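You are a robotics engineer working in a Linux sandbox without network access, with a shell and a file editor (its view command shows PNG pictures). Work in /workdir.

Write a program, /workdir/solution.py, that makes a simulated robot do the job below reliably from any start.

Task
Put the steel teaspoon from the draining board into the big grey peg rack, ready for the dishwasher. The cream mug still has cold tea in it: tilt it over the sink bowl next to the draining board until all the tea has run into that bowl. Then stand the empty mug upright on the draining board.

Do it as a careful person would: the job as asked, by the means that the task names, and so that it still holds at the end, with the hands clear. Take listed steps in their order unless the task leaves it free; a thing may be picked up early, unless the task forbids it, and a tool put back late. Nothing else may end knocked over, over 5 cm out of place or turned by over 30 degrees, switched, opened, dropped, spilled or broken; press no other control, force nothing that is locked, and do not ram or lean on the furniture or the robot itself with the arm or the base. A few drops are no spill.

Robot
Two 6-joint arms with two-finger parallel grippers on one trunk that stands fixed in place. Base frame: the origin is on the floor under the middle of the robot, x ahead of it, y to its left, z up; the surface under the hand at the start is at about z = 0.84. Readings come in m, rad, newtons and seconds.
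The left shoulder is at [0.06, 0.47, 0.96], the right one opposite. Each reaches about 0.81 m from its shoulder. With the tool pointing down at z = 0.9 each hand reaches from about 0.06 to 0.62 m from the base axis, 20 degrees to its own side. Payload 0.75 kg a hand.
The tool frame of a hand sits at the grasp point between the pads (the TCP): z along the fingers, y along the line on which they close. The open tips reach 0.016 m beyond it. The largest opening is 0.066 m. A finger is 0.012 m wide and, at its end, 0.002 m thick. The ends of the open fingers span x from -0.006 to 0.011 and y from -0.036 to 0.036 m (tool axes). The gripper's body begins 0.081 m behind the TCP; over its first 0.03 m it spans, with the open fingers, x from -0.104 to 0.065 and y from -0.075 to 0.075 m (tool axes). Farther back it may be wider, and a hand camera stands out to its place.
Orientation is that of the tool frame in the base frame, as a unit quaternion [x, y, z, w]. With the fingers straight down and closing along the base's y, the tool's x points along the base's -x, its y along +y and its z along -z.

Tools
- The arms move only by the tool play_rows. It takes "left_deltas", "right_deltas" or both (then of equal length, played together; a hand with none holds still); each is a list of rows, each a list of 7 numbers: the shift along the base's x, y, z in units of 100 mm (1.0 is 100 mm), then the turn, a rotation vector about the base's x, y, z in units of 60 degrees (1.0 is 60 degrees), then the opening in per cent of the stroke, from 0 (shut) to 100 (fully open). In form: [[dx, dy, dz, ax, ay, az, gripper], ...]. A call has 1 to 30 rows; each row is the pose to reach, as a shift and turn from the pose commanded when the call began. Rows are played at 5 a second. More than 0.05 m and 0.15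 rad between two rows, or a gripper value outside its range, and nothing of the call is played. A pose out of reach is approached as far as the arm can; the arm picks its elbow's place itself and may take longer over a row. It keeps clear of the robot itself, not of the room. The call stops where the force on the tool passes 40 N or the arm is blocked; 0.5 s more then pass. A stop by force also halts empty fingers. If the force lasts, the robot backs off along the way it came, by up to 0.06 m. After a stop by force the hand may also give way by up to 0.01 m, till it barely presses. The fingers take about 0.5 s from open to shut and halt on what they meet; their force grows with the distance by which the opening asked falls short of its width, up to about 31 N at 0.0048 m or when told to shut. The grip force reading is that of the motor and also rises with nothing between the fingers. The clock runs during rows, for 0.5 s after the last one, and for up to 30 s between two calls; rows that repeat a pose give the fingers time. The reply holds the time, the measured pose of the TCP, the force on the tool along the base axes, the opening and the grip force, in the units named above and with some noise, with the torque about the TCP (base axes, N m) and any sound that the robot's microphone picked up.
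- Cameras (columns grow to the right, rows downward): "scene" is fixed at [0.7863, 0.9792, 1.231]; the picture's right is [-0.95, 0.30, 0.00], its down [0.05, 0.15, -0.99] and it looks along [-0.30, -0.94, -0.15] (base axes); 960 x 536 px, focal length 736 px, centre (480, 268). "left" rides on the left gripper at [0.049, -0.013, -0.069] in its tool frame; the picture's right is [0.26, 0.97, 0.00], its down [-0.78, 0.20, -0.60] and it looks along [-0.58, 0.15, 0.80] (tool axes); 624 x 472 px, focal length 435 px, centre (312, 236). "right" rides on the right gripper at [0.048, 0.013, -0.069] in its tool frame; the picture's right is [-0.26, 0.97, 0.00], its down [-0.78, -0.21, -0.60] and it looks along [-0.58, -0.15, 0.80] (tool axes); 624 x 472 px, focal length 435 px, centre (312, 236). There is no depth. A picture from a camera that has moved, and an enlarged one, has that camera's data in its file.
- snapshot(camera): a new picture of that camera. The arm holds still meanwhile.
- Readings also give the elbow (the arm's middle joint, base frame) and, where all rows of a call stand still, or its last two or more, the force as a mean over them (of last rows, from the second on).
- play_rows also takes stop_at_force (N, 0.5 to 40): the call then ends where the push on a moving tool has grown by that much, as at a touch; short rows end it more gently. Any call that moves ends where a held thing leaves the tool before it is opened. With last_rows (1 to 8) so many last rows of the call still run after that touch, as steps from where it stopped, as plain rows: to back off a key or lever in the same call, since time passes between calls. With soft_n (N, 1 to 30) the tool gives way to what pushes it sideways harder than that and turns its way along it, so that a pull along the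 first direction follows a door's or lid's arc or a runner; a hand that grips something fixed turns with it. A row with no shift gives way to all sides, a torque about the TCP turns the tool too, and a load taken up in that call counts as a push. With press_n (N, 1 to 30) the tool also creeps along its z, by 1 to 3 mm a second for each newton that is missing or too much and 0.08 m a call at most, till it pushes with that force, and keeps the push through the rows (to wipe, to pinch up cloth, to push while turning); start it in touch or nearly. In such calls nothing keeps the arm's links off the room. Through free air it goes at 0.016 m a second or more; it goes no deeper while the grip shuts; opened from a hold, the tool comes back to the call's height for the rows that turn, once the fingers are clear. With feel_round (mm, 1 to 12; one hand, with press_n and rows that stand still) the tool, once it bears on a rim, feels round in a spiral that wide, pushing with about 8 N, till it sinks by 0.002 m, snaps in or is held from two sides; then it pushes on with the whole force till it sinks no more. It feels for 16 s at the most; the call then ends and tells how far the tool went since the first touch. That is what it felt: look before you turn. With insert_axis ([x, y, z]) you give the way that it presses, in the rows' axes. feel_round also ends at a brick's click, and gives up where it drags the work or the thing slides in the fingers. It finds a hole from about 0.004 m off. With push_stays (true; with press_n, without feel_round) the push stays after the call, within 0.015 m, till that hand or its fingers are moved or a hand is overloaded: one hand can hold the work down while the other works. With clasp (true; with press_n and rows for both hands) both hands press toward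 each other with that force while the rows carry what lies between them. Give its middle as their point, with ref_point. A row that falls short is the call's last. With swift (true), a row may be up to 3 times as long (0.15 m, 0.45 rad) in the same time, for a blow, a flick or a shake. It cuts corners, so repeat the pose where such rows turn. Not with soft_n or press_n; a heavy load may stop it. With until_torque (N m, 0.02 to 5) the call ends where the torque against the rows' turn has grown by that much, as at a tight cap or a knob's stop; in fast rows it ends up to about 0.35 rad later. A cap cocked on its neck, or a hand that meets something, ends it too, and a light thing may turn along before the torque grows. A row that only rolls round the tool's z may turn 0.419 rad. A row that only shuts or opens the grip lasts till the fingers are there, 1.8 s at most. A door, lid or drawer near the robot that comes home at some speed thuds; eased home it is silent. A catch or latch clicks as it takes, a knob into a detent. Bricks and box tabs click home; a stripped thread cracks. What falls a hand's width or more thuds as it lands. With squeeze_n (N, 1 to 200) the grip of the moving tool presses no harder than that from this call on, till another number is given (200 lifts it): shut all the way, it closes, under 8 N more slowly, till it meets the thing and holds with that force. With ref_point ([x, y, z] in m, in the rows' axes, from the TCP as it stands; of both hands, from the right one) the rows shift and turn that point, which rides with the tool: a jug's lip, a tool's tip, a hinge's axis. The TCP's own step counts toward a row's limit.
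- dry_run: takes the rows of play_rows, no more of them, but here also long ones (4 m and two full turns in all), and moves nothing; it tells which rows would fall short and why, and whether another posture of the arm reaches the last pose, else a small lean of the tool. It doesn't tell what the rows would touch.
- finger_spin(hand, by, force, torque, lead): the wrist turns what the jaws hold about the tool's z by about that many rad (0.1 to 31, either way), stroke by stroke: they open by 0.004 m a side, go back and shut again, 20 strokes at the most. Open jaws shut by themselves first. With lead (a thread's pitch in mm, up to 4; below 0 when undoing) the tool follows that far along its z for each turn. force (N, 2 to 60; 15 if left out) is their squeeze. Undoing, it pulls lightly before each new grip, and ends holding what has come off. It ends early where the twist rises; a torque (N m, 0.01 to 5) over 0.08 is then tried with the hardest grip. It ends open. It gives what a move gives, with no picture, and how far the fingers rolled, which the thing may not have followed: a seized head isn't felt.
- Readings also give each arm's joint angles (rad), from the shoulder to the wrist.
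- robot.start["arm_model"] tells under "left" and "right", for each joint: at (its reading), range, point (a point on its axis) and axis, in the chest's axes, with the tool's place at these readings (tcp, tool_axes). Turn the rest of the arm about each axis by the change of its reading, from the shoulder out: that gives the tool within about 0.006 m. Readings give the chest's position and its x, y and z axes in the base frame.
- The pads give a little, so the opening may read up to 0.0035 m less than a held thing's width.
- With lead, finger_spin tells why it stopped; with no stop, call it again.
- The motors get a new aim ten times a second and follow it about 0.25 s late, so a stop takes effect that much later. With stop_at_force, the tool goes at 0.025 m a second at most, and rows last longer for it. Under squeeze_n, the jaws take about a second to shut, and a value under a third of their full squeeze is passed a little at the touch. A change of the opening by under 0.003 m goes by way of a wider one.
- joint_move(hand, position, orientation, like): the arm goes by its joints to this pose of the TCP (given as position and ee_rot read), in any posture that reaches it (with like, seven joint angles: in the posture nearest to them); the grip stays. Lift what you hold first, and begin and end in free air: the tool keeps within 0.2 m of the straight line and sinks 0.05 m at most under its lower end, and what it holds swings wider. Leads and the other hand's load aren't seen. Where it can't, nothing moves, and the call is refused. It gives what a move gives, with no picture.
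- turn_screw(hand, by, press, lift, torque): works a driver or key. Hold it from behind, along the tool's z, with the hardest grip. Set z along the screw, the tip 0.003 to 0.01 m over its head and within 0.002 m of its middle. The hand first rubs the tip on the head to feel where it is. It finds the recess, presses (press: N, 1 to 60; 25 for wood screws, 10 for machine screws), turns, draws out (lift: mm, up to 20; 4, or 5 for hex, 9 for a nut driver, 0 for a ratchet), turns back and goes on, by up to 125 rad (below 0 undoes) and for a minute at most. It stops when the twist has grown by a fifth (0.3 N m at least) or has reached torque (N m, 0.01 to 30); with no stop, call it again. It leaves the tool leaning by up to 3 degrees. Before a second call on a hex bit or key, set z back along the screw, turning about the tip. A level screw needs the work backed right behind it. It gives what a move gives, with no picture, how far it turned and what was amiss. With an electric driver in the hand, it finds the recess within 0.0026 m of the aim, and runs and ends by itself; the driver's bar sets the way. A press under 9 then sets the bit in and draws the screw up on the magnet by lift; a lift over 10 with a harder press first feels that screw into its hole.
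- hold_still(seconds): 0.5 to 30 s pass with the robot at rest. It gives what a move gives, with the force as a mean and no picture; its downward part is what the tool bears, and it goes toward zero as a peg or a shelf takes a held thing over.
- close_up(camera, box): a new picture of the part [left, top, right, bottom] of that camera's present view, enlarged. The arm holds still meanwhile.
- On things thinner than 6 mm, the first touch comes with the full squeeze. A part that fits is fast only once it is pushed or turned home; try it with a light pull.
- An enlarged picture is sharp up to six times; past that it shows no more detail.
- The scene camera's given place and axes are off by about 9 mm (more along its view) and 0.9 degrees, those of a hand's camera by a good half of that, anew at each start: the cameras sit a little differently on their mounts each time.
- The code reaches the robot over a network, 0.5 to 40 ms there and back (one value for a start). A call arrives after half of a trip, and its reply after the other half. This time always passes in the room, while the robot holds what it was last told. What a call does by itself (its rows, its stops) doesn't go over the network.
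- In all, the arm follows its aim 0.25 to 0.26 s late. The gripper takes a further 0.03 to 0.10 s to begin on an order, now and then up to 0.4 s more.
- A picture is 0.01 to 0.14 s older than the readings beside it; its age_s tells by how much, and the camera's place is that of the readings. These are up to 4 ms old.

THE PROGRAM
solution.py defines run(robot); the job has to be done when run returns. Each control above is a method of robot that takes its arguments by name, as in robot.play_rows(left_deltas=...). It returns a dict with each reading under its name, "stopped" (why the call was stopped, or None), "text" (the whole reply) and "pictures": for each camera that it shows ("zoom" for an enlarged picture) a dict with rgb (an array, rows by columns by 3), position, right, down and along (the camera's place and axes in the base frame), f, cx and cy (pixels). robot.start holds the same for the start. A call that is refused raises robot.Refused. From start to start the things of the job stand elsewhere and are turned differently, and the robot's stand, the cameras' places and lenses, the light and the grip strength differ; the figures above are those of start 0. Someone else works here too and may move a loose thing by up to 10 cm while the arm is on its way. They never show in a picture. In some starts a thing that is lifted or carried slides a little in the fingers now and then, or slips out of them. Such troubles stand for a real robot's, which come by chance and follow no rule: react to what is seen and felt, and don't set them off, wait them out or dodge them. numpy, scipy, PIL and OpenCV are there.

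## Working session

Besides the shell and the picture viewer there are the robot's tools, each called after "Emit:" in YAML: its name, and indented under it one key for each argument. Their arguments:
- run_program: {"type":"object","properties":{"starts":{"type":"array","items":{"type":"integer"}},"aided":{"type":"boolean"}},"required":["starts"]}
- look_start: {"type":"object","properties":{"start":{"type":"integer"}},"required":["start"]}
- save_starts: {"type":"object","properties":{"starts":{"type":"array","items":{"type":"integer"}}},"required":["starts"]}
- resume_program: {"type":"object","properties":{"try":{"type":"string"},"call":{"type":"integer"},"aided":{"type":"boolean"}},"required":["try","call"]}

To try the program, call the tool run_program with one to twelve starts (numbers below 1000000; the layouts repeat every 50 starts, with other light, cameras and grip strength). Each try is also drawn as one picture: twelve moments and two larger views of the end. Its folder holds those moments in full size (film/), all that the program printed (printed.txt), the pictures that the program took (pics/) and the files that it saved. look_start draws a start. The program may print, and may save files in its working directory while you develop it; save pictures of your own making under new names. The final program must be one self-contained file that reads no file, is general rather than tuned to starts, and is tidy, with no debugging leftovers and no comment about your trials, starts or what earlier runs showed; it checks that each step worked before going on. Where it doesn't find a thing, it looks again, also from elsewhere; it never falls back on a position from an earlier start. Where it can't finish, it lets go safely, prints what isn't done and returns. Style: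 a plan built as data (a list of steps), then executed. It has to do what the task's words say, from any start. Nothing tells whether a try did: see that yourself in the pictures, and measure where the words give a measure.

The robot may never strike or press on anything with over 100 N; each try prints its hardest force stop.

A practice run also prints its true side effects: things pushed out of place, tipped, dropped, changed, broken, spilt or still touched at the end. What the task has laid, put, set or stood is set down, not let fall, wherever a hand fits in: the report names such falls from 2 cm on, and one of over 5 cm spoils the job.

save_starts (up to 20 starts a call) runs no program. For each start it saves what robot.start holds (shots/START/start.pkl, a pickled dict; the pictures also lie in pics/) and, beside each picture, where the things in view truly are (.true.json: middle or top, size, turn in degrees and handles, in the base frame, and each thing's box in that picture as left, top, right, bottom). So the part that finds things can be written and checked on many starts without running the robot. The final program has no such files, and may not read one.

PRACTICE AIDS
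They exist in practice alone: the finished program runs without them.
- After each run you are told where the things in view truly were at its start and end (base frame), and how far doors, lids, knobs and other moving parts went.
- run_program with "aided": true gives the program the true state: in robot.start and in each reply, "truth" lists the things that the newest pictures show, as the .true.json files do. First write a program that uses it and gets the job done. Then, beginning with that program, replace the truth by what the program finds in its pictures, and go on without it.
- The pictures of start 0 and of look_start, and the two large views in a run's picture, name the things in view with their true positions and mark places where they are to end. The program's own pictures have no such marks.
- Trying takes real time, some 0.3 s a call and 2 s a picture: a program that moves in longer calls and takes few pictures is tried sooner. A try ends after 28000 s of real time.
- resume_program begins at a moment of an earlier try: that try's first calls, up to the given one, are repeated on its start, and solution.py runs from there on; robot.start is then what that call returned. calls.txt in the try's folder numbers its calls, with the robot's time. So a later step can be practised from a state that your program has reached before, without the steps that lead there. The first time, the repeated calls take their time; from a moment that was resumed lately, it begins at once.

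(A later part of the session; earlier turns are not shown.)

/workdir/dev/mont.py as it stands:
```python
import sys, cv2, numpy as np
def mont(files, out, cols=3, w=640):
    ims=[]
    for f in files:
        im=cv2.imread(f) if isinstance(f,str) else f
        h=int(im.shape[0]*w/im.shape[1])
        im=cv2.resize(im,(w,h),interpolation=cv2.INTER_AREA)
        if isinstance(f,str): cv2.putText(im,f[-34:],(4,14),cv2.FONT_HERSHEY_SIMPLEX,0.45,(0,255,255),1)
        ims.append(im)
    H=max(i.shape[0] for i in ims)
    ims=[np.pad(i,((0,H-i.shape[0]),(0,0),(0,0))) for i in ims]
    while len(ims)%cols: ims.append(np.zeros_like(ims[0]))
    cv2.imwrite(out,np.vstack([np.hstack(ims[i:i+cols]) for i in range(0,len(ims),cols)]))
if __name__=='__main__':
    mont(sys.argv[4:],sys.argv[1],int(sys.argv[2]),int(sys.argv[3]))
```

View /workdir/dev/m1.png

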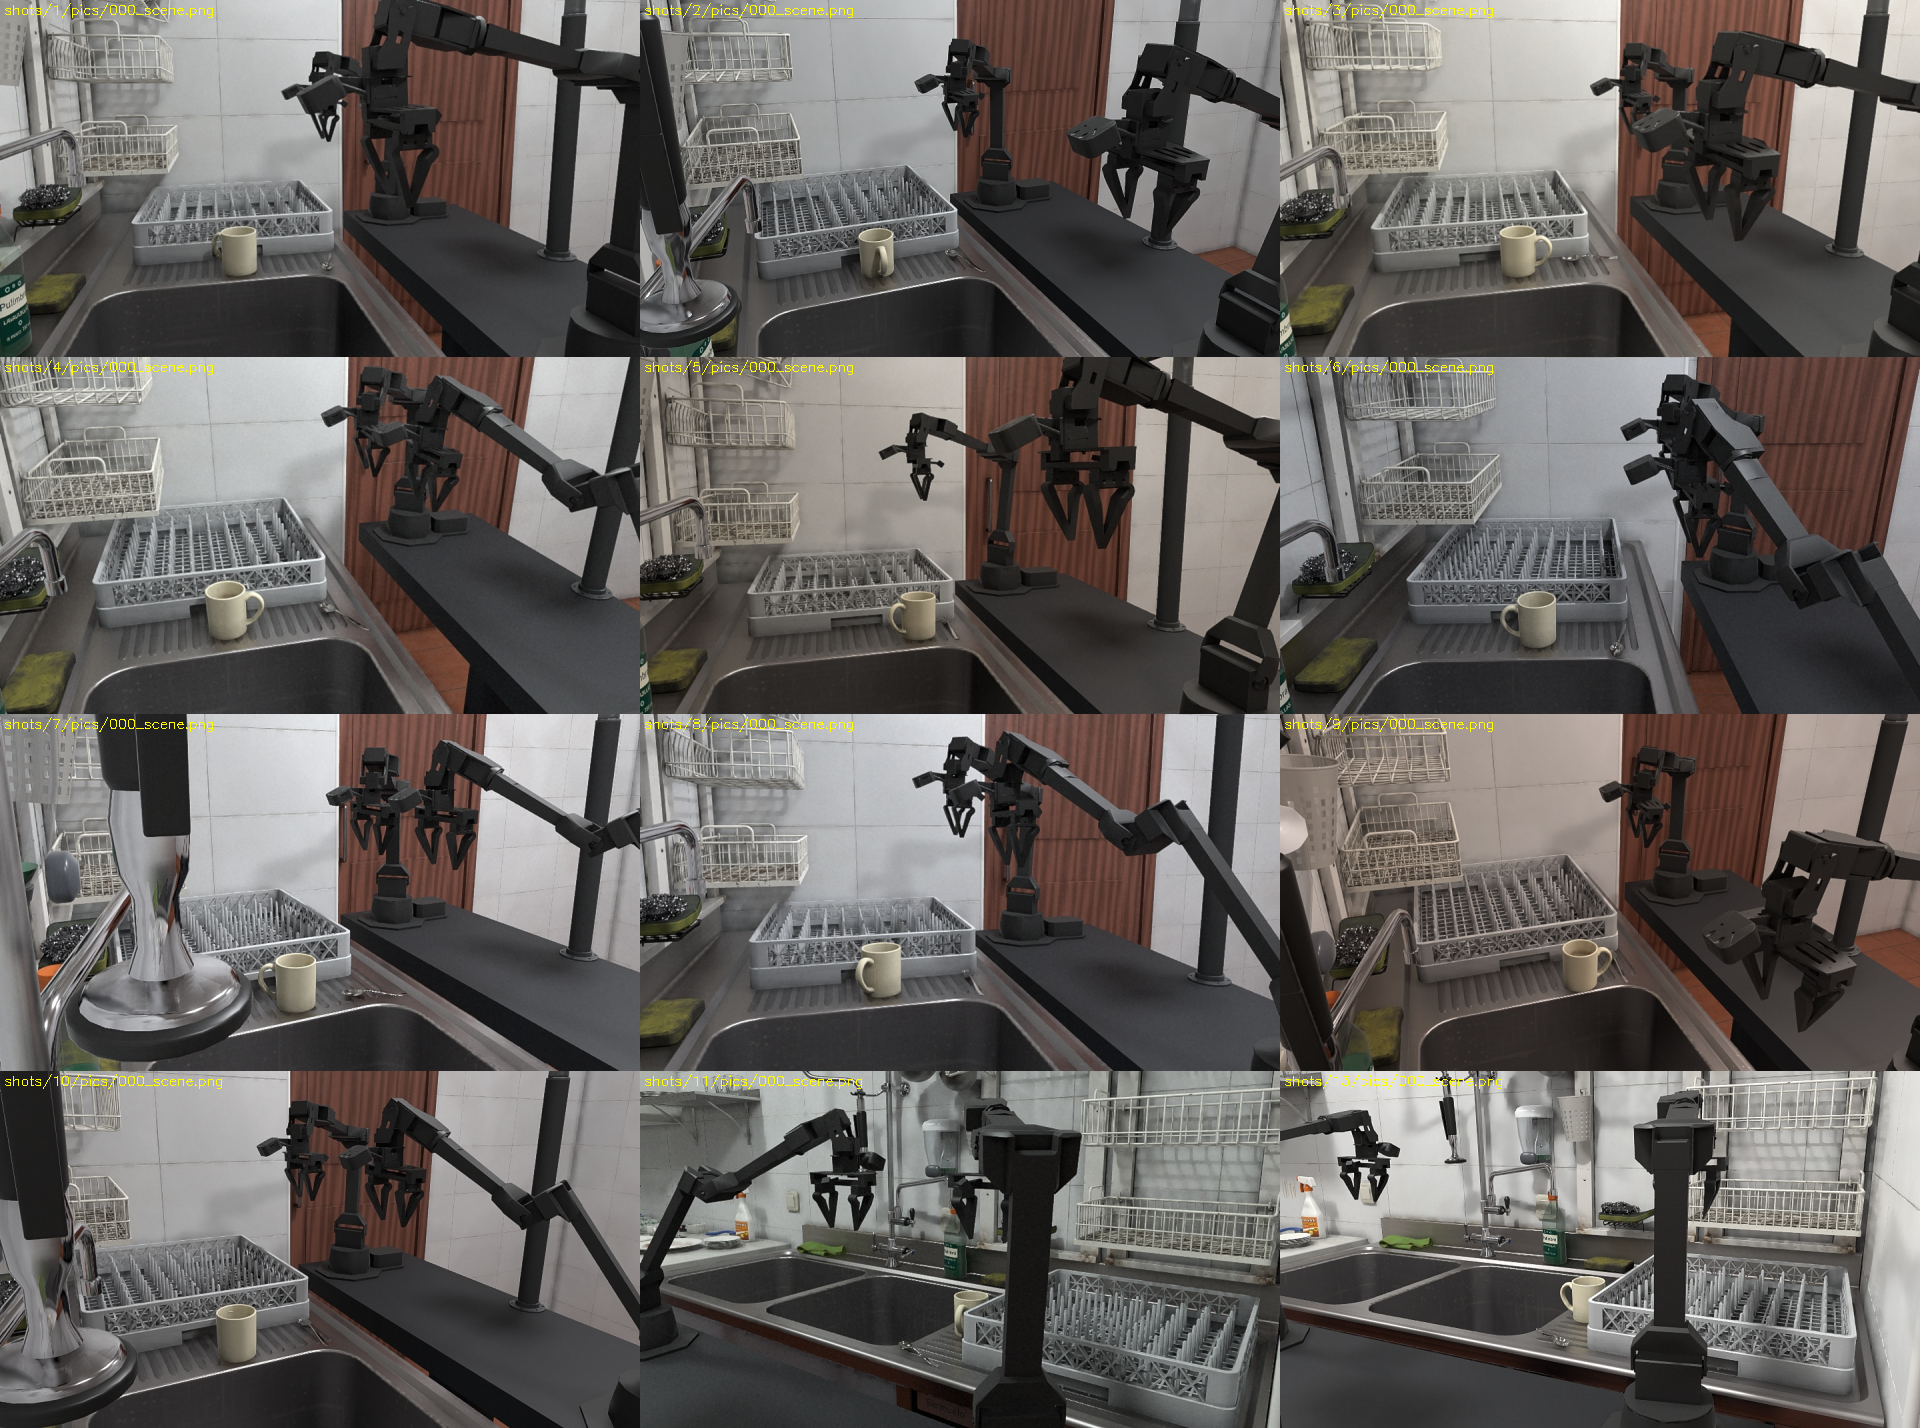

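View /workdir/dev/m2.png

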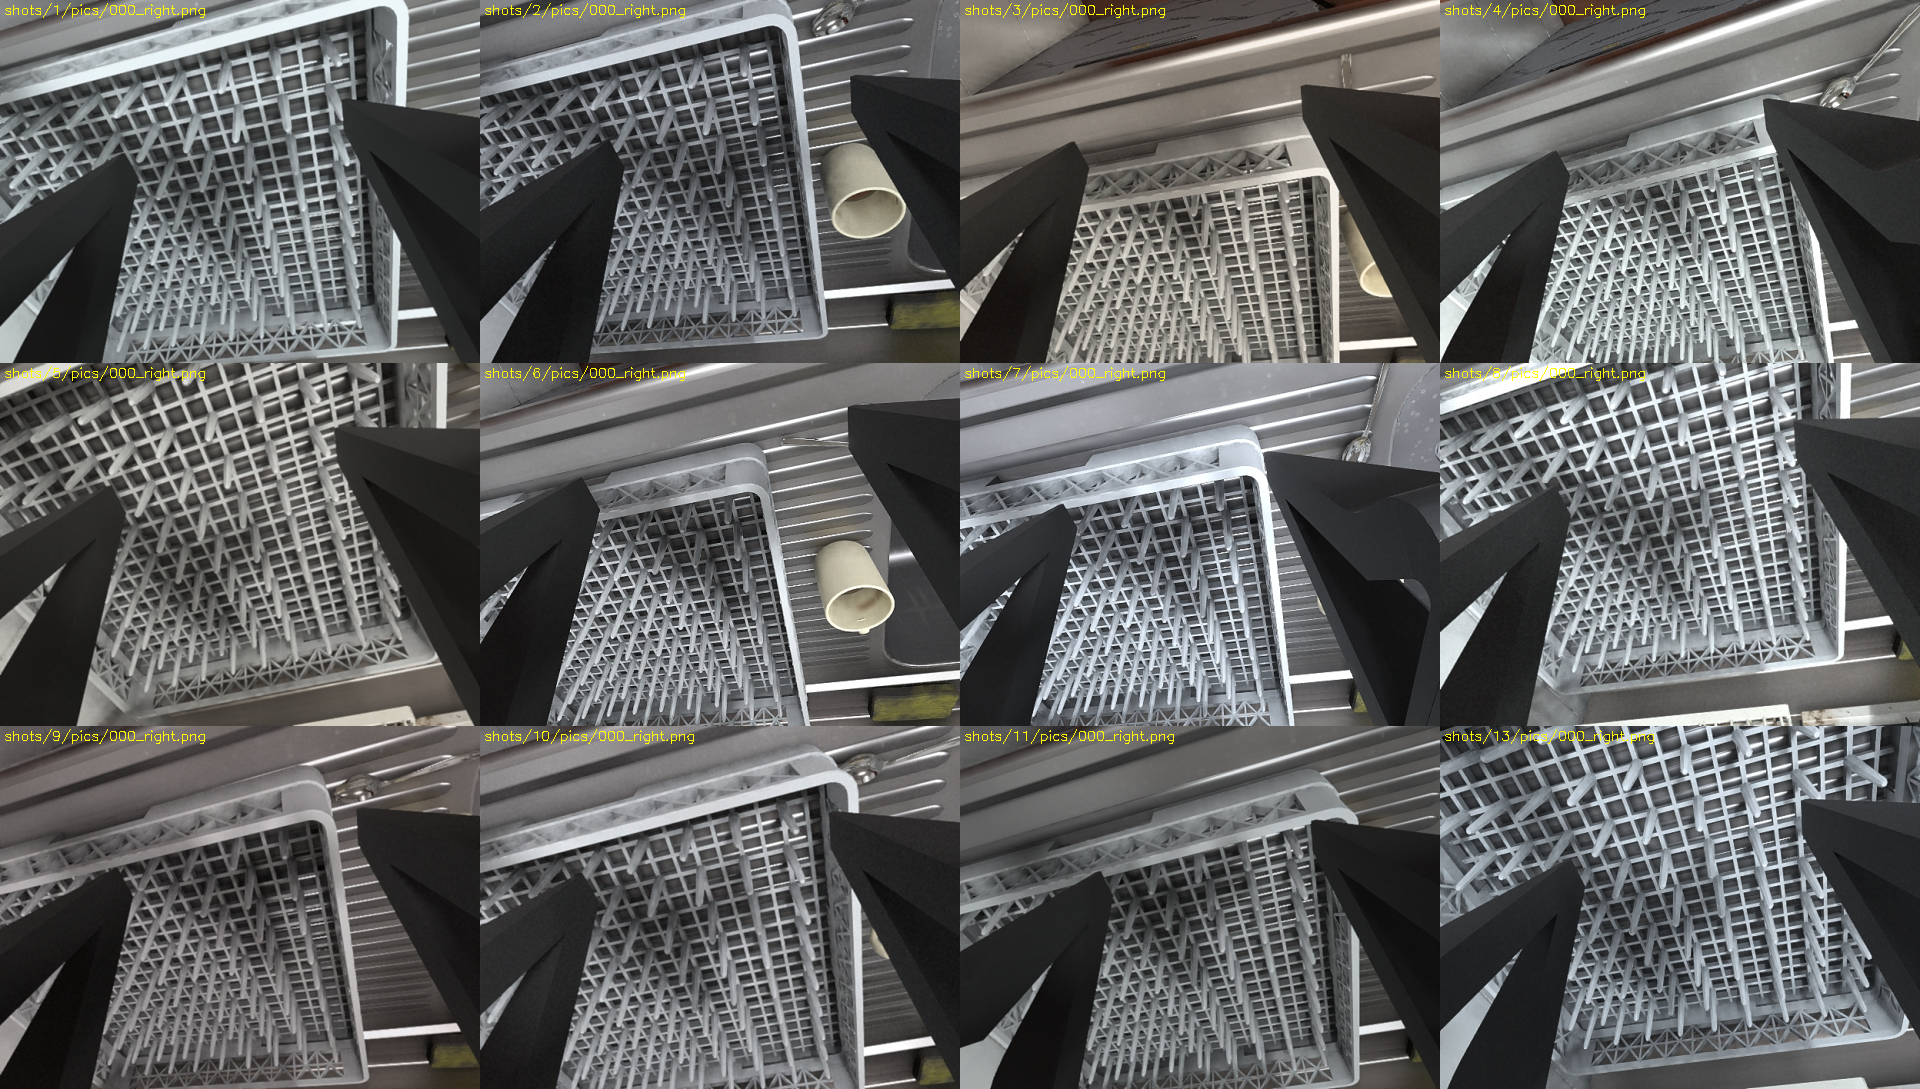

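```bash
cd /workdir; cat > dev/lay.py <<'E'
import pickle, numpy as np, json, glob
def things(i):
    T={}
    for c in ('scene','right','left'):
        for t in json.load(open(f'shots/{i}/pics/000_{c}.true.json'))['things']:
            T.setdefault(t['name'],{}).update(t)
    return T
if __name__=='__main__':
  names=set()
  for i in range(40):
    s=pickle.load(open(f'shots/{i}/start.pkl','rb'))
    T=things(i); names|=set(T)
    sp,m,r,b=T['teaspoon'],T['tea-stained mug'],T['grey peg rack'],T['right sink bowl']
    h=np.array(m['handles'][0][:2]);c=np.array(m['centre'][:2]);u=np.array([np.cos(np.radians(m['yaw'])),np.sin(np.radians(m['yaw']))])
    ax=c-0.019*u
    print(i,'sink',b['centre'][:2],'rack',r['top'][:2],r['yaw'],'spoon',sp['centre'][:2],sp['yaw'],'mug',ax.round(3),m['yaw'],'gap rack %.3f'%(ax[1]-r['top'][1]-.25),'cam',s['pictures']['scene']['position'].round(2), 'L',np.round(s['left_position'],2))
  print(names)
E
python3 dev/lay.py
```

```text
0 sink [0.604, 0.239] rack [0.624, -0.416] -90.0 spoon [0.387, -0.077] 5.0 mug [ 0.564 -0.094] 75.0 gap rack 0.072 cam [0.79 0.98 1.23] L [0.4  0.47 1.13]
1 sink [0.604, 0.239] rack [0.566, -0.416] -90.0 spoon [0.355, -0.076] 73.0 mug [ 0.565 -0.067] -39.0 gap rack 0.099 cam [0.61 1.02 1.24] L [0.4  0.47 1.13]
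2 sink [0.554, 0.239] rack [0.556, -0.416] -90.0 spoon [0.33, -0.082] -68.0 mug [ 0.541 -0.113] 92.0 gap rack 0.053 cam [0.75 0.93 1.39] L [0.3  0.47 1.16]
3 sink [0.654, 0.289] rack [0.679, -0.366] -90.0 spoon [0.436, -0.082] 2.0 mug [ 0.61  -0.054] 164.0 gap rack 0.062 cam [0.68 0.99 1.32] L [0.4  0.47 1.12]
4 sink [0.654, 0.289] rack [0.67, -0.366] -90.0 spoon [0.412, -0.026] -55.0 mug [ 0.658 -0.041] 172.0 gap rack 0.075 cam [0.69 0.86 1.41] L [0.28 0.06 1.13]
5 sink [0.554, 0.239] rack [0.534, -0.433] -90.0 spoon [0.32, -0.109] -90.0 mug [ 0.399 -0.089] 18.0 gap rack 0.094 cam [0.6  1.   1.24] L [0.3  0.47 1.16]
6 sink [0.603, 0.189] rack [0.623, -0.466] -90.0 spoon [0.397, -0.128] 77.0 mug [ 0.57  -0.138] 9.0 gap rack 0.078 cam [0.47 0.8  1.38] L [0.29 0.04 1.13]
7 sink [0.604, 0.289] rack [0.631, -0.366] -90.0 spoon [0.395, 0.0] -18.0 mug [ 0.56  -0.026] -30.0 gap rack 0.090 cam [0.89 0.82 1.29] L [0.29 0.06 1.13]
8 sink [0.554, 0.239] rack [0.534, -0.416] -90.0 spoon [0.32, -0.09] -90.0 mug [ 0.514 -0.088] 48.0 gap rack 0.078 cam [0.59 0.88 1.21] L [0.29 0.05 1.13]
9 sink [0.603, 0.239] rack [0.61, -0.416] -90.0 spoon [0.396, -0.09] -90.0 mug [ 0.503 -0.053] -180.0 gap rack 0.113 cam [0.78 0.89 1.51] L [0.4  0.47 1.12]
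10 sink [0.603, 0.239] rack [0.597, -0.416] -90.0 spoon [0.383, -0.09] -90.0 mug [ 0.57  -0.066] -89.0 gap rack 0.100 cam [0.84 0.8  1.31] L [0.29 0.05 1.13]
11 sink [0.603, 0.239] rack [0.629, -0.416] -90.0 spoon [0.355, -0.082] 74.0 mug [ 0.526 -0.104] -172.0 gap rack 0.062 cam [-0.41 -0.71  1.27] L [0.29 0.06 1.13]
12 sink [0.554, 0.189] rack [0.581, -0.466] -90.0 spoon [0.336, -0.124] 12.0 mug [ 0.466 -0.108] -81.0 gap rack 0.108 cam [-0.48 -0.71  1.27] L [0.4  0.47 1.12]
13 sink [0.554, 0.189] rack [0.557, -0.466] -90.0 spoon [0.327, -0.127] -123.0 mug [ 0.465 -0.154] 90.0 gap rack 0.062 cam [-0.55 -0.64  1.27] L [0.4  0.47 1.12]
14 sink [0.604, 0.289] rack [0.61, -0.366] -90.0 spoon [0.356, -0.028] 71.0 mug [ 0.562 -0.024] -152.0 gap rack 0.092 cam [0.38 1.17 1.6 ] L [0.29 0.05 1.13]
15 sink [0.604, 0.239] rack [0.616, -0.43] 90.0 spoon [0.395, -0.08] 106.0 mug [ 0.551 -0.095] -28.0 gap rack 0.085 cam [0.5  0.81 1.48] L [0.28 0.07 1.13]
16 sink [0.654, 0.289] rack [0.684, -0.366] -90.0 spoon [0.446, -0.004] -176.0 mug [ 0.601 -0.049] -13.0 gap rack 0.067 cam [0.74 0.83 1.45] L [0.29 0.04 1.13]
17 sink [0.603, 0.189] rack [0.603, -0.466] -90.0 spoon [0.388, -0.151] 172.0 mug [ 0.553 -0.162] 0.0 gap rack 0.054 cam [0.58 0.97 1.38] L [0.4  0.47 1.13]
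18 sink [0.604, 0.189] rack [0.631, -0.466] -90.0 spoon [0.41, -0.13] 103.0 mug [ 0.613 -0.154] 178.0 gap rack 0.062 cam [0.65 0.96 1.39] L [0.4  0.47 1.12]
19 sink [0.554, 0.239] rack [0.58, -0.416] -90.0 spoon [0.33, -0.065] 146.0 mug [ 0.542 -0.096] -14.0 gap rack 0.070 cam [0.71 0.95 1.39] L [0.4  0.47 1.13]
20 sink [0.604, 0.189] rack [0.611, -0.466] -90.0 spoon [0.397, -0.14] -90.0 mug [ 0.537 -0.153] 19.0 gap rack 0.063 cam [0.06 0.92 1.23] L [0.4  0.47 1.13]
21 sink [0.603, 0.239] rack [0.614, -0.416] -90.0 spoon [0.4, -0.09] -90.0 mug [ 0.562 -0.075] -160.0 gap rack 0.091 cam [0.73 0.91 1.5 ] L [0.4  0.47 1.13]
22 sink [0.604, 0.289] rack [0.613, -0.366] -90.0 spoon [0.414, -0.034] -15.0 mug [ 0.569 -0.007] -77.0 gap rack 0.109 cam [0.08 0.91 1.25] L [0.4  0.47 1.12]
23 sink [0.554, 0.289] rack [0.569, -0.366] -90.0 spoon [0.355, -0.04] -90.0 mug [ 0.436 -0.052] 88.0 gap rack 0.064 cam [0.74 1.19 1.47] L [0.28 0.06 1.13]
24 sink [0.604, 0.289] rack [0.584, -0.351] -90.0 spoon [0.37, -0.025] -90.0 mug [ 0.496 -0.015] -172.0 gap rack 0.086 cam [0.09 0.84 1.25] L [0.28 0.09 1.13]
25 sink [0.554, 0.289] rack [0.553, -0.366] -90.0 spoon [0.345, -0.03] 90.0 mug [ 0.454 -0.021] -83.0 gap rack 0.095 cam [0.13 0.84 1.33] L [0.27 0.09 1.13]
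26 sink [0.604, 0.239] rack [0.584, -0.434] -90.0 spoon [0.37, -0.108] -90.0 mug [ 0.501 -0.078] -51.0 gap rack 0.106 cam [-0.54 -0.53  1.28] L [0.3  0.47 1.16]
27 sink [0.604, 0.239] rack [0.602, -0.416] -90.0 spoon [0.388, -0.09] -90.0 mug [ 0.548 -0.091] 57.0 gap rack 0.075 cam [0.52 0.97 1.39] L [0.4  0.47 1.13]
28 sink [0.603, 0.189] rack [0.614, -0.469] -91.0 spoon [0.383, -0.13] -97.0 mug [ 0.523 -0.121] 173.0 gap rack 0.098 cam [0.6  1.01 1.23] L [0.4  0.47 1.13]
29 sink [0.604, 0.289] rack [0.63, -0.366] -90.0 spoon [0.416, -0.04] -90.0 mug [ 0.595 -0.017] -171.0 gap rack 0.099 cam [0.54 0.9  1.27] L [0.28 0.08 1.13]
30 sink [0.603, 0.289] rack [0.605, -0.357] 179.0 spoon [0.382, -0.006] 25.0 mug [ 0.526 -0.033] 17.0 gap rack 0.074 cam [0.51 0.87 1.37] L [0.28 0.08 1.13]
31 sink [0.604, 0.189] rack [0.627, -0.466] -90.0 spoon [0.39, -0.151] -162.0 mug [ 0.588 -0.126] 154.0 gap rack 0.090 cam [0.09 0.94 1.25] L [0.4  0.47 1.12]
32 sink [0.554, 0.239] rack [0.584, -0.416] -90.0 spoon [0.339, -0.118] 176.0 mug [ 0.485 -0.056] -8.0 gap rack 0.110 cam [0.57 0.87 1.32] L [0.28 0.06 1.13]
33 sink [0.554, 0.239] rack [0.534, -0.425] -90.0 spoon [0.32, -0.099] -90.0 mug [ 0.453 -0.091] -25.0 gap rack 0.084 cam [0.8  0.9  1.43] L [0.4  0.47 1.13]
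34 sink [0.604, 0.239] rack [0.619, -0.416] -90.0 spoon [0.405, -0.09] -90.0 mug [ 0.48 -0.09] 78.0 gap rack 0.076 cam [0.81 0.82 1.28] L [0.28 0.07 1.13]
35 sink [0.654, 0.289] rack [0.678, -0.366] -90.0 spoon [0.433, -0.031] -121.0 mug [ 0.606 -0.012] -48.0 gap rack 0.104 cam [0.57 0.91 1.24] L [0.28 0.08 1.13]
36 sink [0.603, 0.239] rack [0.592, -0.416] -90.0 spoon [0.378, -0.09] -90.0 mug [ 0.525 -0.1  ] 108.0 gap rack 0.066 cam [0.83 0.91 1.44] L [0.4  0.47 1.12]
37 sink [0.603, 0.189] rack [0.611, -0.466] -90.0 spoon [0.412, -0.126] -88.0 mug [ 0.498 -0.114] -91.0 gap rack 0.102 cam [0.57 1.31 1.43] L [0.4  0.47 1.12]
38 sink [0.603, 0.239] rack [0.614, -0.416] -90.0 spoon [0.4, -0.09] -90.0 mug [ 0.479 -0.062] -98.0 gap rack 0.104 cam [0.58 0.99 1.32] L [0.3  0.47 1.16]
39 sink [0.554, 0.239] rack [0.554, -0.416] -90.0 spoon [0.34, -0.09] -90.0 mug [ 0.426 -0.078] -6.0 gap rack 0.088 cam [-0.7  -0.96  1.34] L [0.4  0.47 1.12]
{'right sink bowl', 'dishwasher start key', 'lower wire basket', 'grey peg rack', 'tea-stained mug', 'dishwasher cycle key', 'dishwasher power key', 'draining board', 'teaspoon'}
```

```bash
cd /workdir; cat > dev/base.py <<'E'
import pickle, time
import numpy as np
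import cv2
from scipy.spatial.transform import Rotation as Rot

def tool_rot(heading, tilt, roll=0.0):
    """tool pointing down, leaned forward by tilt toward heading (deg)."""
    down = np.array([[-1., 0, 0], [0, 1, 0], [0, 0, -1]])
    return Rot.from_euler('z', heading, degrees=True).as_matrix() @ Rot.from_euler('y', -tilt, degrees=True).as_matrix() @ down @ Rot.from_euler('z', roll, degrees=True).as_matrix()

class Arm:
    def __init__(s, robot, side='right', log=None):
        s.r, s.side = robot, side
        s.last = robot.start
        s.p = np.array(robot.start[side + '_position'], float)
        s.R = Rot.from_quat(robot.start[side + '_ee_rot']).as_matrix()
        s.grip = 100.
        s.log = log if log is not None else []
    def meas(s):
        return np.array(s.last[s.side + '_position']), Rot.from_quat(s.last[s.side + '_ee_rot']).as_matrix()
    def rec(s, tag, rep):
        s.last = rep
        s.log.append(dict(tag=tag, cmd_p=s.p.copy(), cmd_R=s.R.copy(), side=s.side, **rep))
        return rep
    def play(s, poses, grip=None, tag='', **kw):
        if grip is not None: s.grip = grip
        for i in range(0, len(poses), 30):
            ch = poses[i:i + 30]
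            rows = [[*((p - s.p) * 10), *(Rot.from_matrix(R @ s.R.T).as_rotvec() / (np.pi / 3)), s.grip] for p, R in ch]
            rep = s.r.play_rows(**{s.side + '_deltas': [[float(x) for x in r] for r in rows]}, **kw)
            s.p, s.R = np.array(ch[-1][0], float), ch[-1][1]
            s.rec(tag, rep)
            if rep['stopped']:
                print('STOP', tag, rep['stopped'])
                s.p, s.R = s.meas()
                break
        return rep
    def move(s, p, R=None, grip=None, step=0.03, turn=0.12, hold=1, tag='', **kw):
        p = np.array(p, float); R = s.R if R is None else R
        rv = Rot.from_matrix(R @ s.R.T).as_rotvec()
        n = int(max(1, np.ceil(np.linalg.norm(p - s.p) / step), np.ceil(np.linalg.norm(rv) / turn)))
        poses = [(s.p + (p - s.p) * k / n, Rot.from_rotvec(rv * k / n).as_matrix() @ s.R) for k in range(1, n + 1)]
        return s.play(poses + [poses[-1]] * hold, grip, tag, **kw)
    def snap(s, cam=None, tag=''):
        return s.rec(tag, s.r.snapshot(camera=cam or s.side))
    def zoom(s, cam, box, tag=''):
        return s.rec(tag, s.r.close_up(camera=cam, box=box))
    def save(s, name='log.pkl'):
        pickle.dump(dict(start=s.r.start, log=s.log), open(name, 'wb'))

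def brief(a):
    p, R = a.meas(); L = a.last; sd = a.side
    print(a.log[-1]['tag'], 't', L['time'], 'p', p.round(4), 'dp', ((p - a.p) * 1000).round(1), 'dR', np.degrees(Rot.from_matrix(R @ a.R.T).as_rotvec()).round(1), 'F', L[sd + '_contact_force'], 'T', L[sd + '_wrist_torque'], 'gap', L[sd + '_finger_gap'], L[sd + '_grip_force'], 'pics', list(L.get('pictures', {})))
E
cat > dev/x1.py <<'E'
def run(robot):
    a = Arm(robot)
    print(robot.start.get('truth'))
    r = a.move([0.30, -0.12, 1.13], tool_rot(0, 0), tag='v1'); print(r['text']); print(r.keys()); brief(a)
    r = a.snap(); print(r['text'])
    a.move([0.30, -0.09, 1.10], tool_rot(0, -15), tag='v2'); brief(a); a.snap()
    a.move([0.42, -0.09, 1.05], tool_rot(0, -15), tag='v3'); brief(a); a.snap()
    a.move([0.48, -0.10, 1.02], tool_rot(30, 10), tag='v4'); brief(a); a.snap()
    a.snap('scene')
    r = a.zoom('scene', [340, 310, 480, 430]); print(r['text'])
    a.zoom('scene', [460, 370, 580, 430])
    a.zoom('scene', [600, 60, 900, 320])
    a.move([0.36, -0.09, 0.95], tool_rot(0, 0), tag='v5'); brief(a); a.snap()
    a.move([0.36, -0.09, 0.95], tool_rot(0, 0), grip=0, tag='v5c', hold=4); brief(a); a.snap()
    a.move([0.36, -0.09, 1.10], tool_rot(0, 0), grip=100, tag='up'); brief(a)
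    a.move([0.45, -0.40, 1.10], tool_rot(0, -20), tag='rack'); brief(a); a.snap()
    a.save()
E
cat dev/base.py dev/x1.py > solution.py
```

```text
(no output)
```

Emit:
run_program:
  starts: [0]
  aided: true

```text
start 0: the program ran to its end; ended at 15 s after 19 calls; force stops 0; side effects: none; picture: runs/003_start0/film.png
truly, at the start (base frame, m): teaspoon middle [0.387, -0.077, 0.846], turned 5.0 degrees; grey peg rack top [0.624, -0.416, 0.852], turned -90.0 degrees; tea-stained mug middle [0.569, -0.076, 0.887], turned 75.0 degrees; right sink bowl middle [0.604, 0.239, 0.69], turned -90.0 degrees; draining board top [0.59, -0.35, 0.84], turned -90.0 degrees; grey peg rack middle [0.624, -0.416, 0.891], turned -90.0 degrees
truly, at the end (base frame, m): teaspoon middle [0.387, -0.077, 0.846], turned 5.0 degrees; tea-stained mug middle [0.569, -0.076, 0.887], turned 75.0 degrees; right sink bowl middle [0.604, 0.239, 0.69], turned -90.0 degrees; draining board top [0.59, -0.35, 0.84], turned -90.0 degrees; grey peg rack middle [0.624, -0.416, 0.891], turned -90.0 degrees
 0.934], [0.38, -0.416, 0.934]]}]
time: 1.9
left_position: [0.3972, 0.4697, 1.125]
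left_ee_rot: [0.0, 1.0, 0.002, -0.004]
left_contact_force: [3.7, 0.6, 4.5]
left_wrist_torque: [-0.11, 0.3, -0.03]
left_finger_gap: 0.066
left_grip_force: 0.0
left_joint angles: [0.003, -0.047, 0.0, 1.408, -0.003, 1.789, 0.002]
left_elbow: [0.1047, 0.47, 1.2621]
right_position: [0.2991, -0.1208, 1.1294]
right_ee_rot: [0.001, 1.0, -0.001, 0.002]
right_contact_force: [-10.2, -16.3, -13.2]
right_wrist_torque: [0.39, -0.18, 0.08]
right_finger_gap: 0.066
right_grip_force: 0.1
right_joint angles: [0.972, 0.276, 0.0, 0.965, -0.003, 1.899, 0.972]
right_elbow: [0.1379, -0.3549, 1.232]
right joints allow a turn about the tool's z of: [2.094, -4.014]
chest position: [-0.0001, -0.0001, 0.9601]
chest axes: [[1.0, 0.0, 0.0], [0.0, 1.0, 0.0], [0.0, 0.0, 1.0]]
dict_keys(['stopped', 'text', 'time', 'left_position', 'left_ee_rot', 'left_contact_force', 'left_wrist_torque', 'left_finger_gap', 'left_grip_force', 'left_joint angles', 'left_elbow', 'right_position', 'right_ee_rot', 'right_contact_force', 'right_wrist_torque', 'right_finger_gap', 'right_grip_force', 'right_joint angles', 'right_elbow', "right joints allow a turn about the tool's z of", 'chest position', 'chest axes', 'truth', 'pictures'])
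v1 t 1.9 p [ 0.2991 -0.1208  1.1294] dp [-0.9 -0.8 -0.6] dR [-0.1 -0.2 -0.1] F [-10.2, -16.3, -13.2] T [0.39, -0.18, 0.08] gap 0.066 0.1 pics []
taken
v2 t 3.4 p [ 0.2988 -0.0906  1.0991] dp [-1.2 -0.6 -0.9] dR [ 0.1 -0.3 -0. ] F [-14.2, -18.0, -12.8] T [0.31, -0.26, -0.11] gap 0.066 0.2 pics []
v3 t 4.7 p [ 0.3709 -0.0898  1.0669] dp [-49.1   0.2  16.9] dR [-0.2  0.1 -0.1] F [0.7, 2.0, 3.3] T [-0.26, 0.28, 0.07] gap 0.066 0.0 pics []
v4 t 6.6 p [ 0.4317 -0.0988  1.0197] dp [-48.3   1.2  -0.3] dR [-1.  2. -0.] F [13.0, 14.5, 3.7] T [-0.15, 0.32, -0.02] gap 0.066 0.0 pics []
4.47 times; it has an f, cx and cy of its own
v5 t 8.4 p [ 0.3133 -0.0922  0.9563] dp [-46.7  -2.2   6.3] dR [-1.4  0.6 -0. ] F [10.7, 13.8, 1.0] T [-0.34, 0.21, 0.06] gap 0.066 0.0 pics []
v5c t 10.3 p [ 0.3122 -0.0925  0.9566] dp [-47.8  -2.5   6.6] dR [-1.4  0.5 -0.1] F [10.9, 15.3, 1.6] T [-0.23, 0.26, 0.0] gap 0.0 23.9 pics []
up t 12.3 p [ 0.3117 -0.092   1.1187] dp [-48.3  -2.   18.7] dR [ 0.1 -0.2 -0.2] F [-12.0, -18.0, -13.6] T [0.28, -0.29, -0.04] gap 0.066 0.2 pics []
rack t 15.2 p [ 0.4009 -0.4013  1.1207] dp [-49.1  -1.3  20.7] dR [ 0.8 -0.3 -0.1] F [-17.2, -2.1, -10.1] T [0.16, -0.35, -0.07] gap 0.066 0.0 pics []
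```

```bash
cd /workdir; ls runs/003_start0 runs/003_start0/pics; cat runs/003_start0/calls.txt; python3 -c "
import pickle
L=pickle.load(open('runs/003_start0/log.pkl','rb'))['log']
for l in L:
    if l['tag']=='v3': print(l['text'])
"; python3 dev/mont.py dev/m1.png 3 624 $(ls runs/003_start0/pics/*_right.png | tail -7)
```

```text
runs/003_start0:
calls.txt
film
film.png
log.pkl
pics
printed.txt
solution.py

runs/003_start0/pics:
000_left.json
000_left.png
000_right.json
000_right.png
000_scene.json
000_scene.png
002_right.json
002_right.png
004_right.json
004_right.png
006_right.json
006_right.png
009_right.json
009_right.png
010_scene.json
010_scene.png
011_zoom.json
011_zoom.png
012_zoom.json
012_zoom.png
013_zoom.json
013_zoom.png
015_right.json
015_right.png
017_right.json
017_right.png
021_right.json
021_right.png
1 1.9 s play_rows
2 1.9 s snapshot
3 3.4 s play_rows
4 3.4 s snapshot
5 4.7 s play_rows
6 4.7 s snapshot
7 6.6 s play_rows
8 6.6 s snapshot
9 6.6 s snapshot
10 6.6 s close_up
11 6.7 s close_up
12 6.7 s close_up
13 8.4 s play_rows
14 8.4 s snapshot
15 10.3 s play_rows
16 10.3 s snapshot
17 12.3 s play_rows
18 15.2 s play_rows
19 15.2 s snapshot
time: 4.7
left_position: [0.3971, 0.4696, 1.1248]
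left_ee_rot: [0.0, 1.0, 0.002, -0.004]
left_contact_force: [3.5, 0.4, 2.4]
left_wrist_torque: [-0.1, 0.25, 0.0]
left_finger_gap: 0.066
left_grip_force: 0.1
left_joint angles: [0.003, -0.047, 0.0, 1.41, -0.003, 1.789, 0.002]
left_elbow: [0.1047, 0.47, 1.2621]
right_position: [0.3709, -0.0898, 1.0669]
right_ee_rot: [0.001, 0.991, -0.002, -0.131]
right_contact_force: [0.7, 2.0, 3.3]
right_wrist_torque: [-0.26, 0.28, 0.07]
right_finger_gap: 0.066
right_grip_force: 0.0
right_joint angles: [0.81, 0.815, 0.0, 0.281, 0.237, 2.218, 0.937]
right_elbow: [0.2389, -0.2819, 1.1219]
right hand out of reach, approached as far as the arm can: row 4 (row 4: joint 5 at its end (1 is at the shoulder); short by 0.025 m and 0.0 rad)
right joints allow a turn about the tool's z of: [2.094, -3.84]
chest position: [-0.0001, -0.0001, 0.9601]
chest axes: [[1.0, 0.0, 0.0], [0.0, 1.0, 0.0], [0.0, 0.0, 1.0]]
```

View /workdir/dev/m1.png

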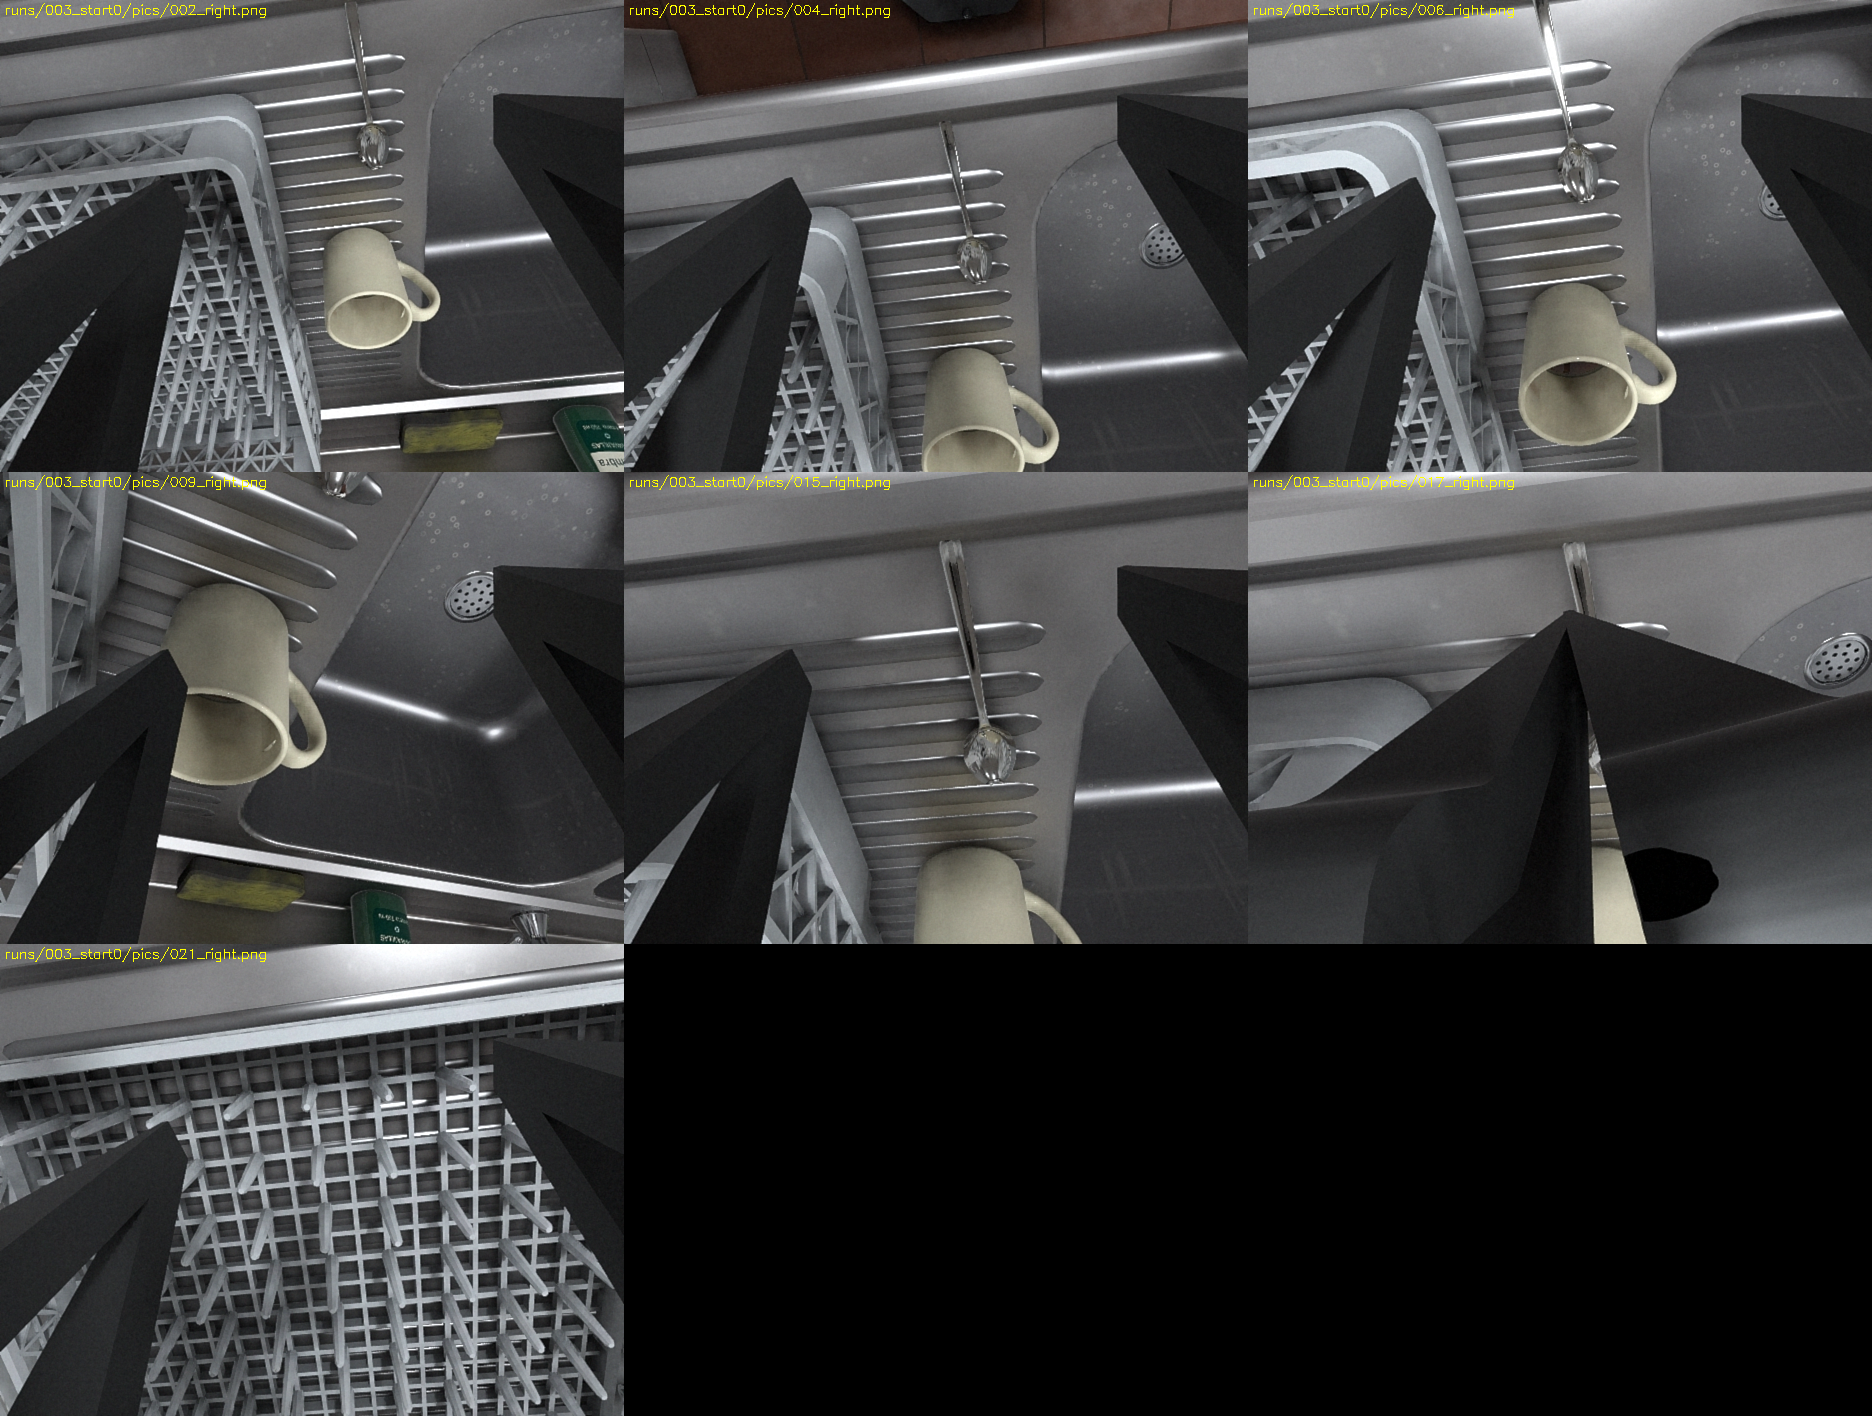

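```bash
cd /workdir; python3 dev/mont.py dev/m1.png 2 900 runs/003_start0/pics/01{0_scene,1_zoom,2_zoom,3_zoom}.png; cat runs/003_start0/pics/011_zoom.json; python3 -c "
import cv2
for k in (11,12,13): print(cv2.imread(f'runs/003_start0/pics/0{k}_zoom.png').shape)"; ls runs/003_start0/film; python3 -c "
import pickle
L=pickle.load(open('runs/003_start0/log.pkl','rb'))['log']
print(L[1].keys()); print(L[1]['truth']); print(L[1]['text'])
"
```

```text
{"position": [0.7863, 0.9792, 1.231], "right": [-0.9528, 0.3035, 0.0], "down": [0.0467, 0.1467, -0.9881], "along": [-0.2999, -0.9415, -0.154], "f": 3288.9, "cx": 792.7, "cy": -187.6, "age_s": 0.094}(536, 960, 3)
(536, 960, 3)
(536, 960, 3)
00_0s.png
01_0s.png
02_7s.png
03_7s.png
04_7s.png
05_7s.png
06_7s.png
07_12s.png
08_12s.png
09_12s.png
10_15s.png
11_15s.png
dict_keys(['tag', 'cmd_p', 'cmd_R', 'side', 'stopped', 'text', 'taken', 'truth', 'pictures'])
[{'name': 'teaspoon', 'centre': [0.387, -0.077, 0.846], 'size': [0.14, 0.029, 0.014], 'yaw': 5.0, 'tilt': 1, 'foot_top_z': [0.838, 0.854], 'handles': [[0.367, -0.079, 0.845]]}, {'name': 'tea-stained mug', 'centre': [0.569, -0.076, 0.887], 'size': [0.116, 0.078, 0.095], 'yaw': 75.0, 'tilt': 0, 'foot_top_z': [0.84, 0.935], 'handles': [[0.582, -0.024, 0.895]]}, {'name': 'right sink bowl', 'centre': [0.604, 0.239, 0.69], 'size': [0.524, 0.513, 0.296], 'yaw': -90.0, 'tilt': 0, 'foot_top_z': [0.542, 0.838]}]
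taken
```

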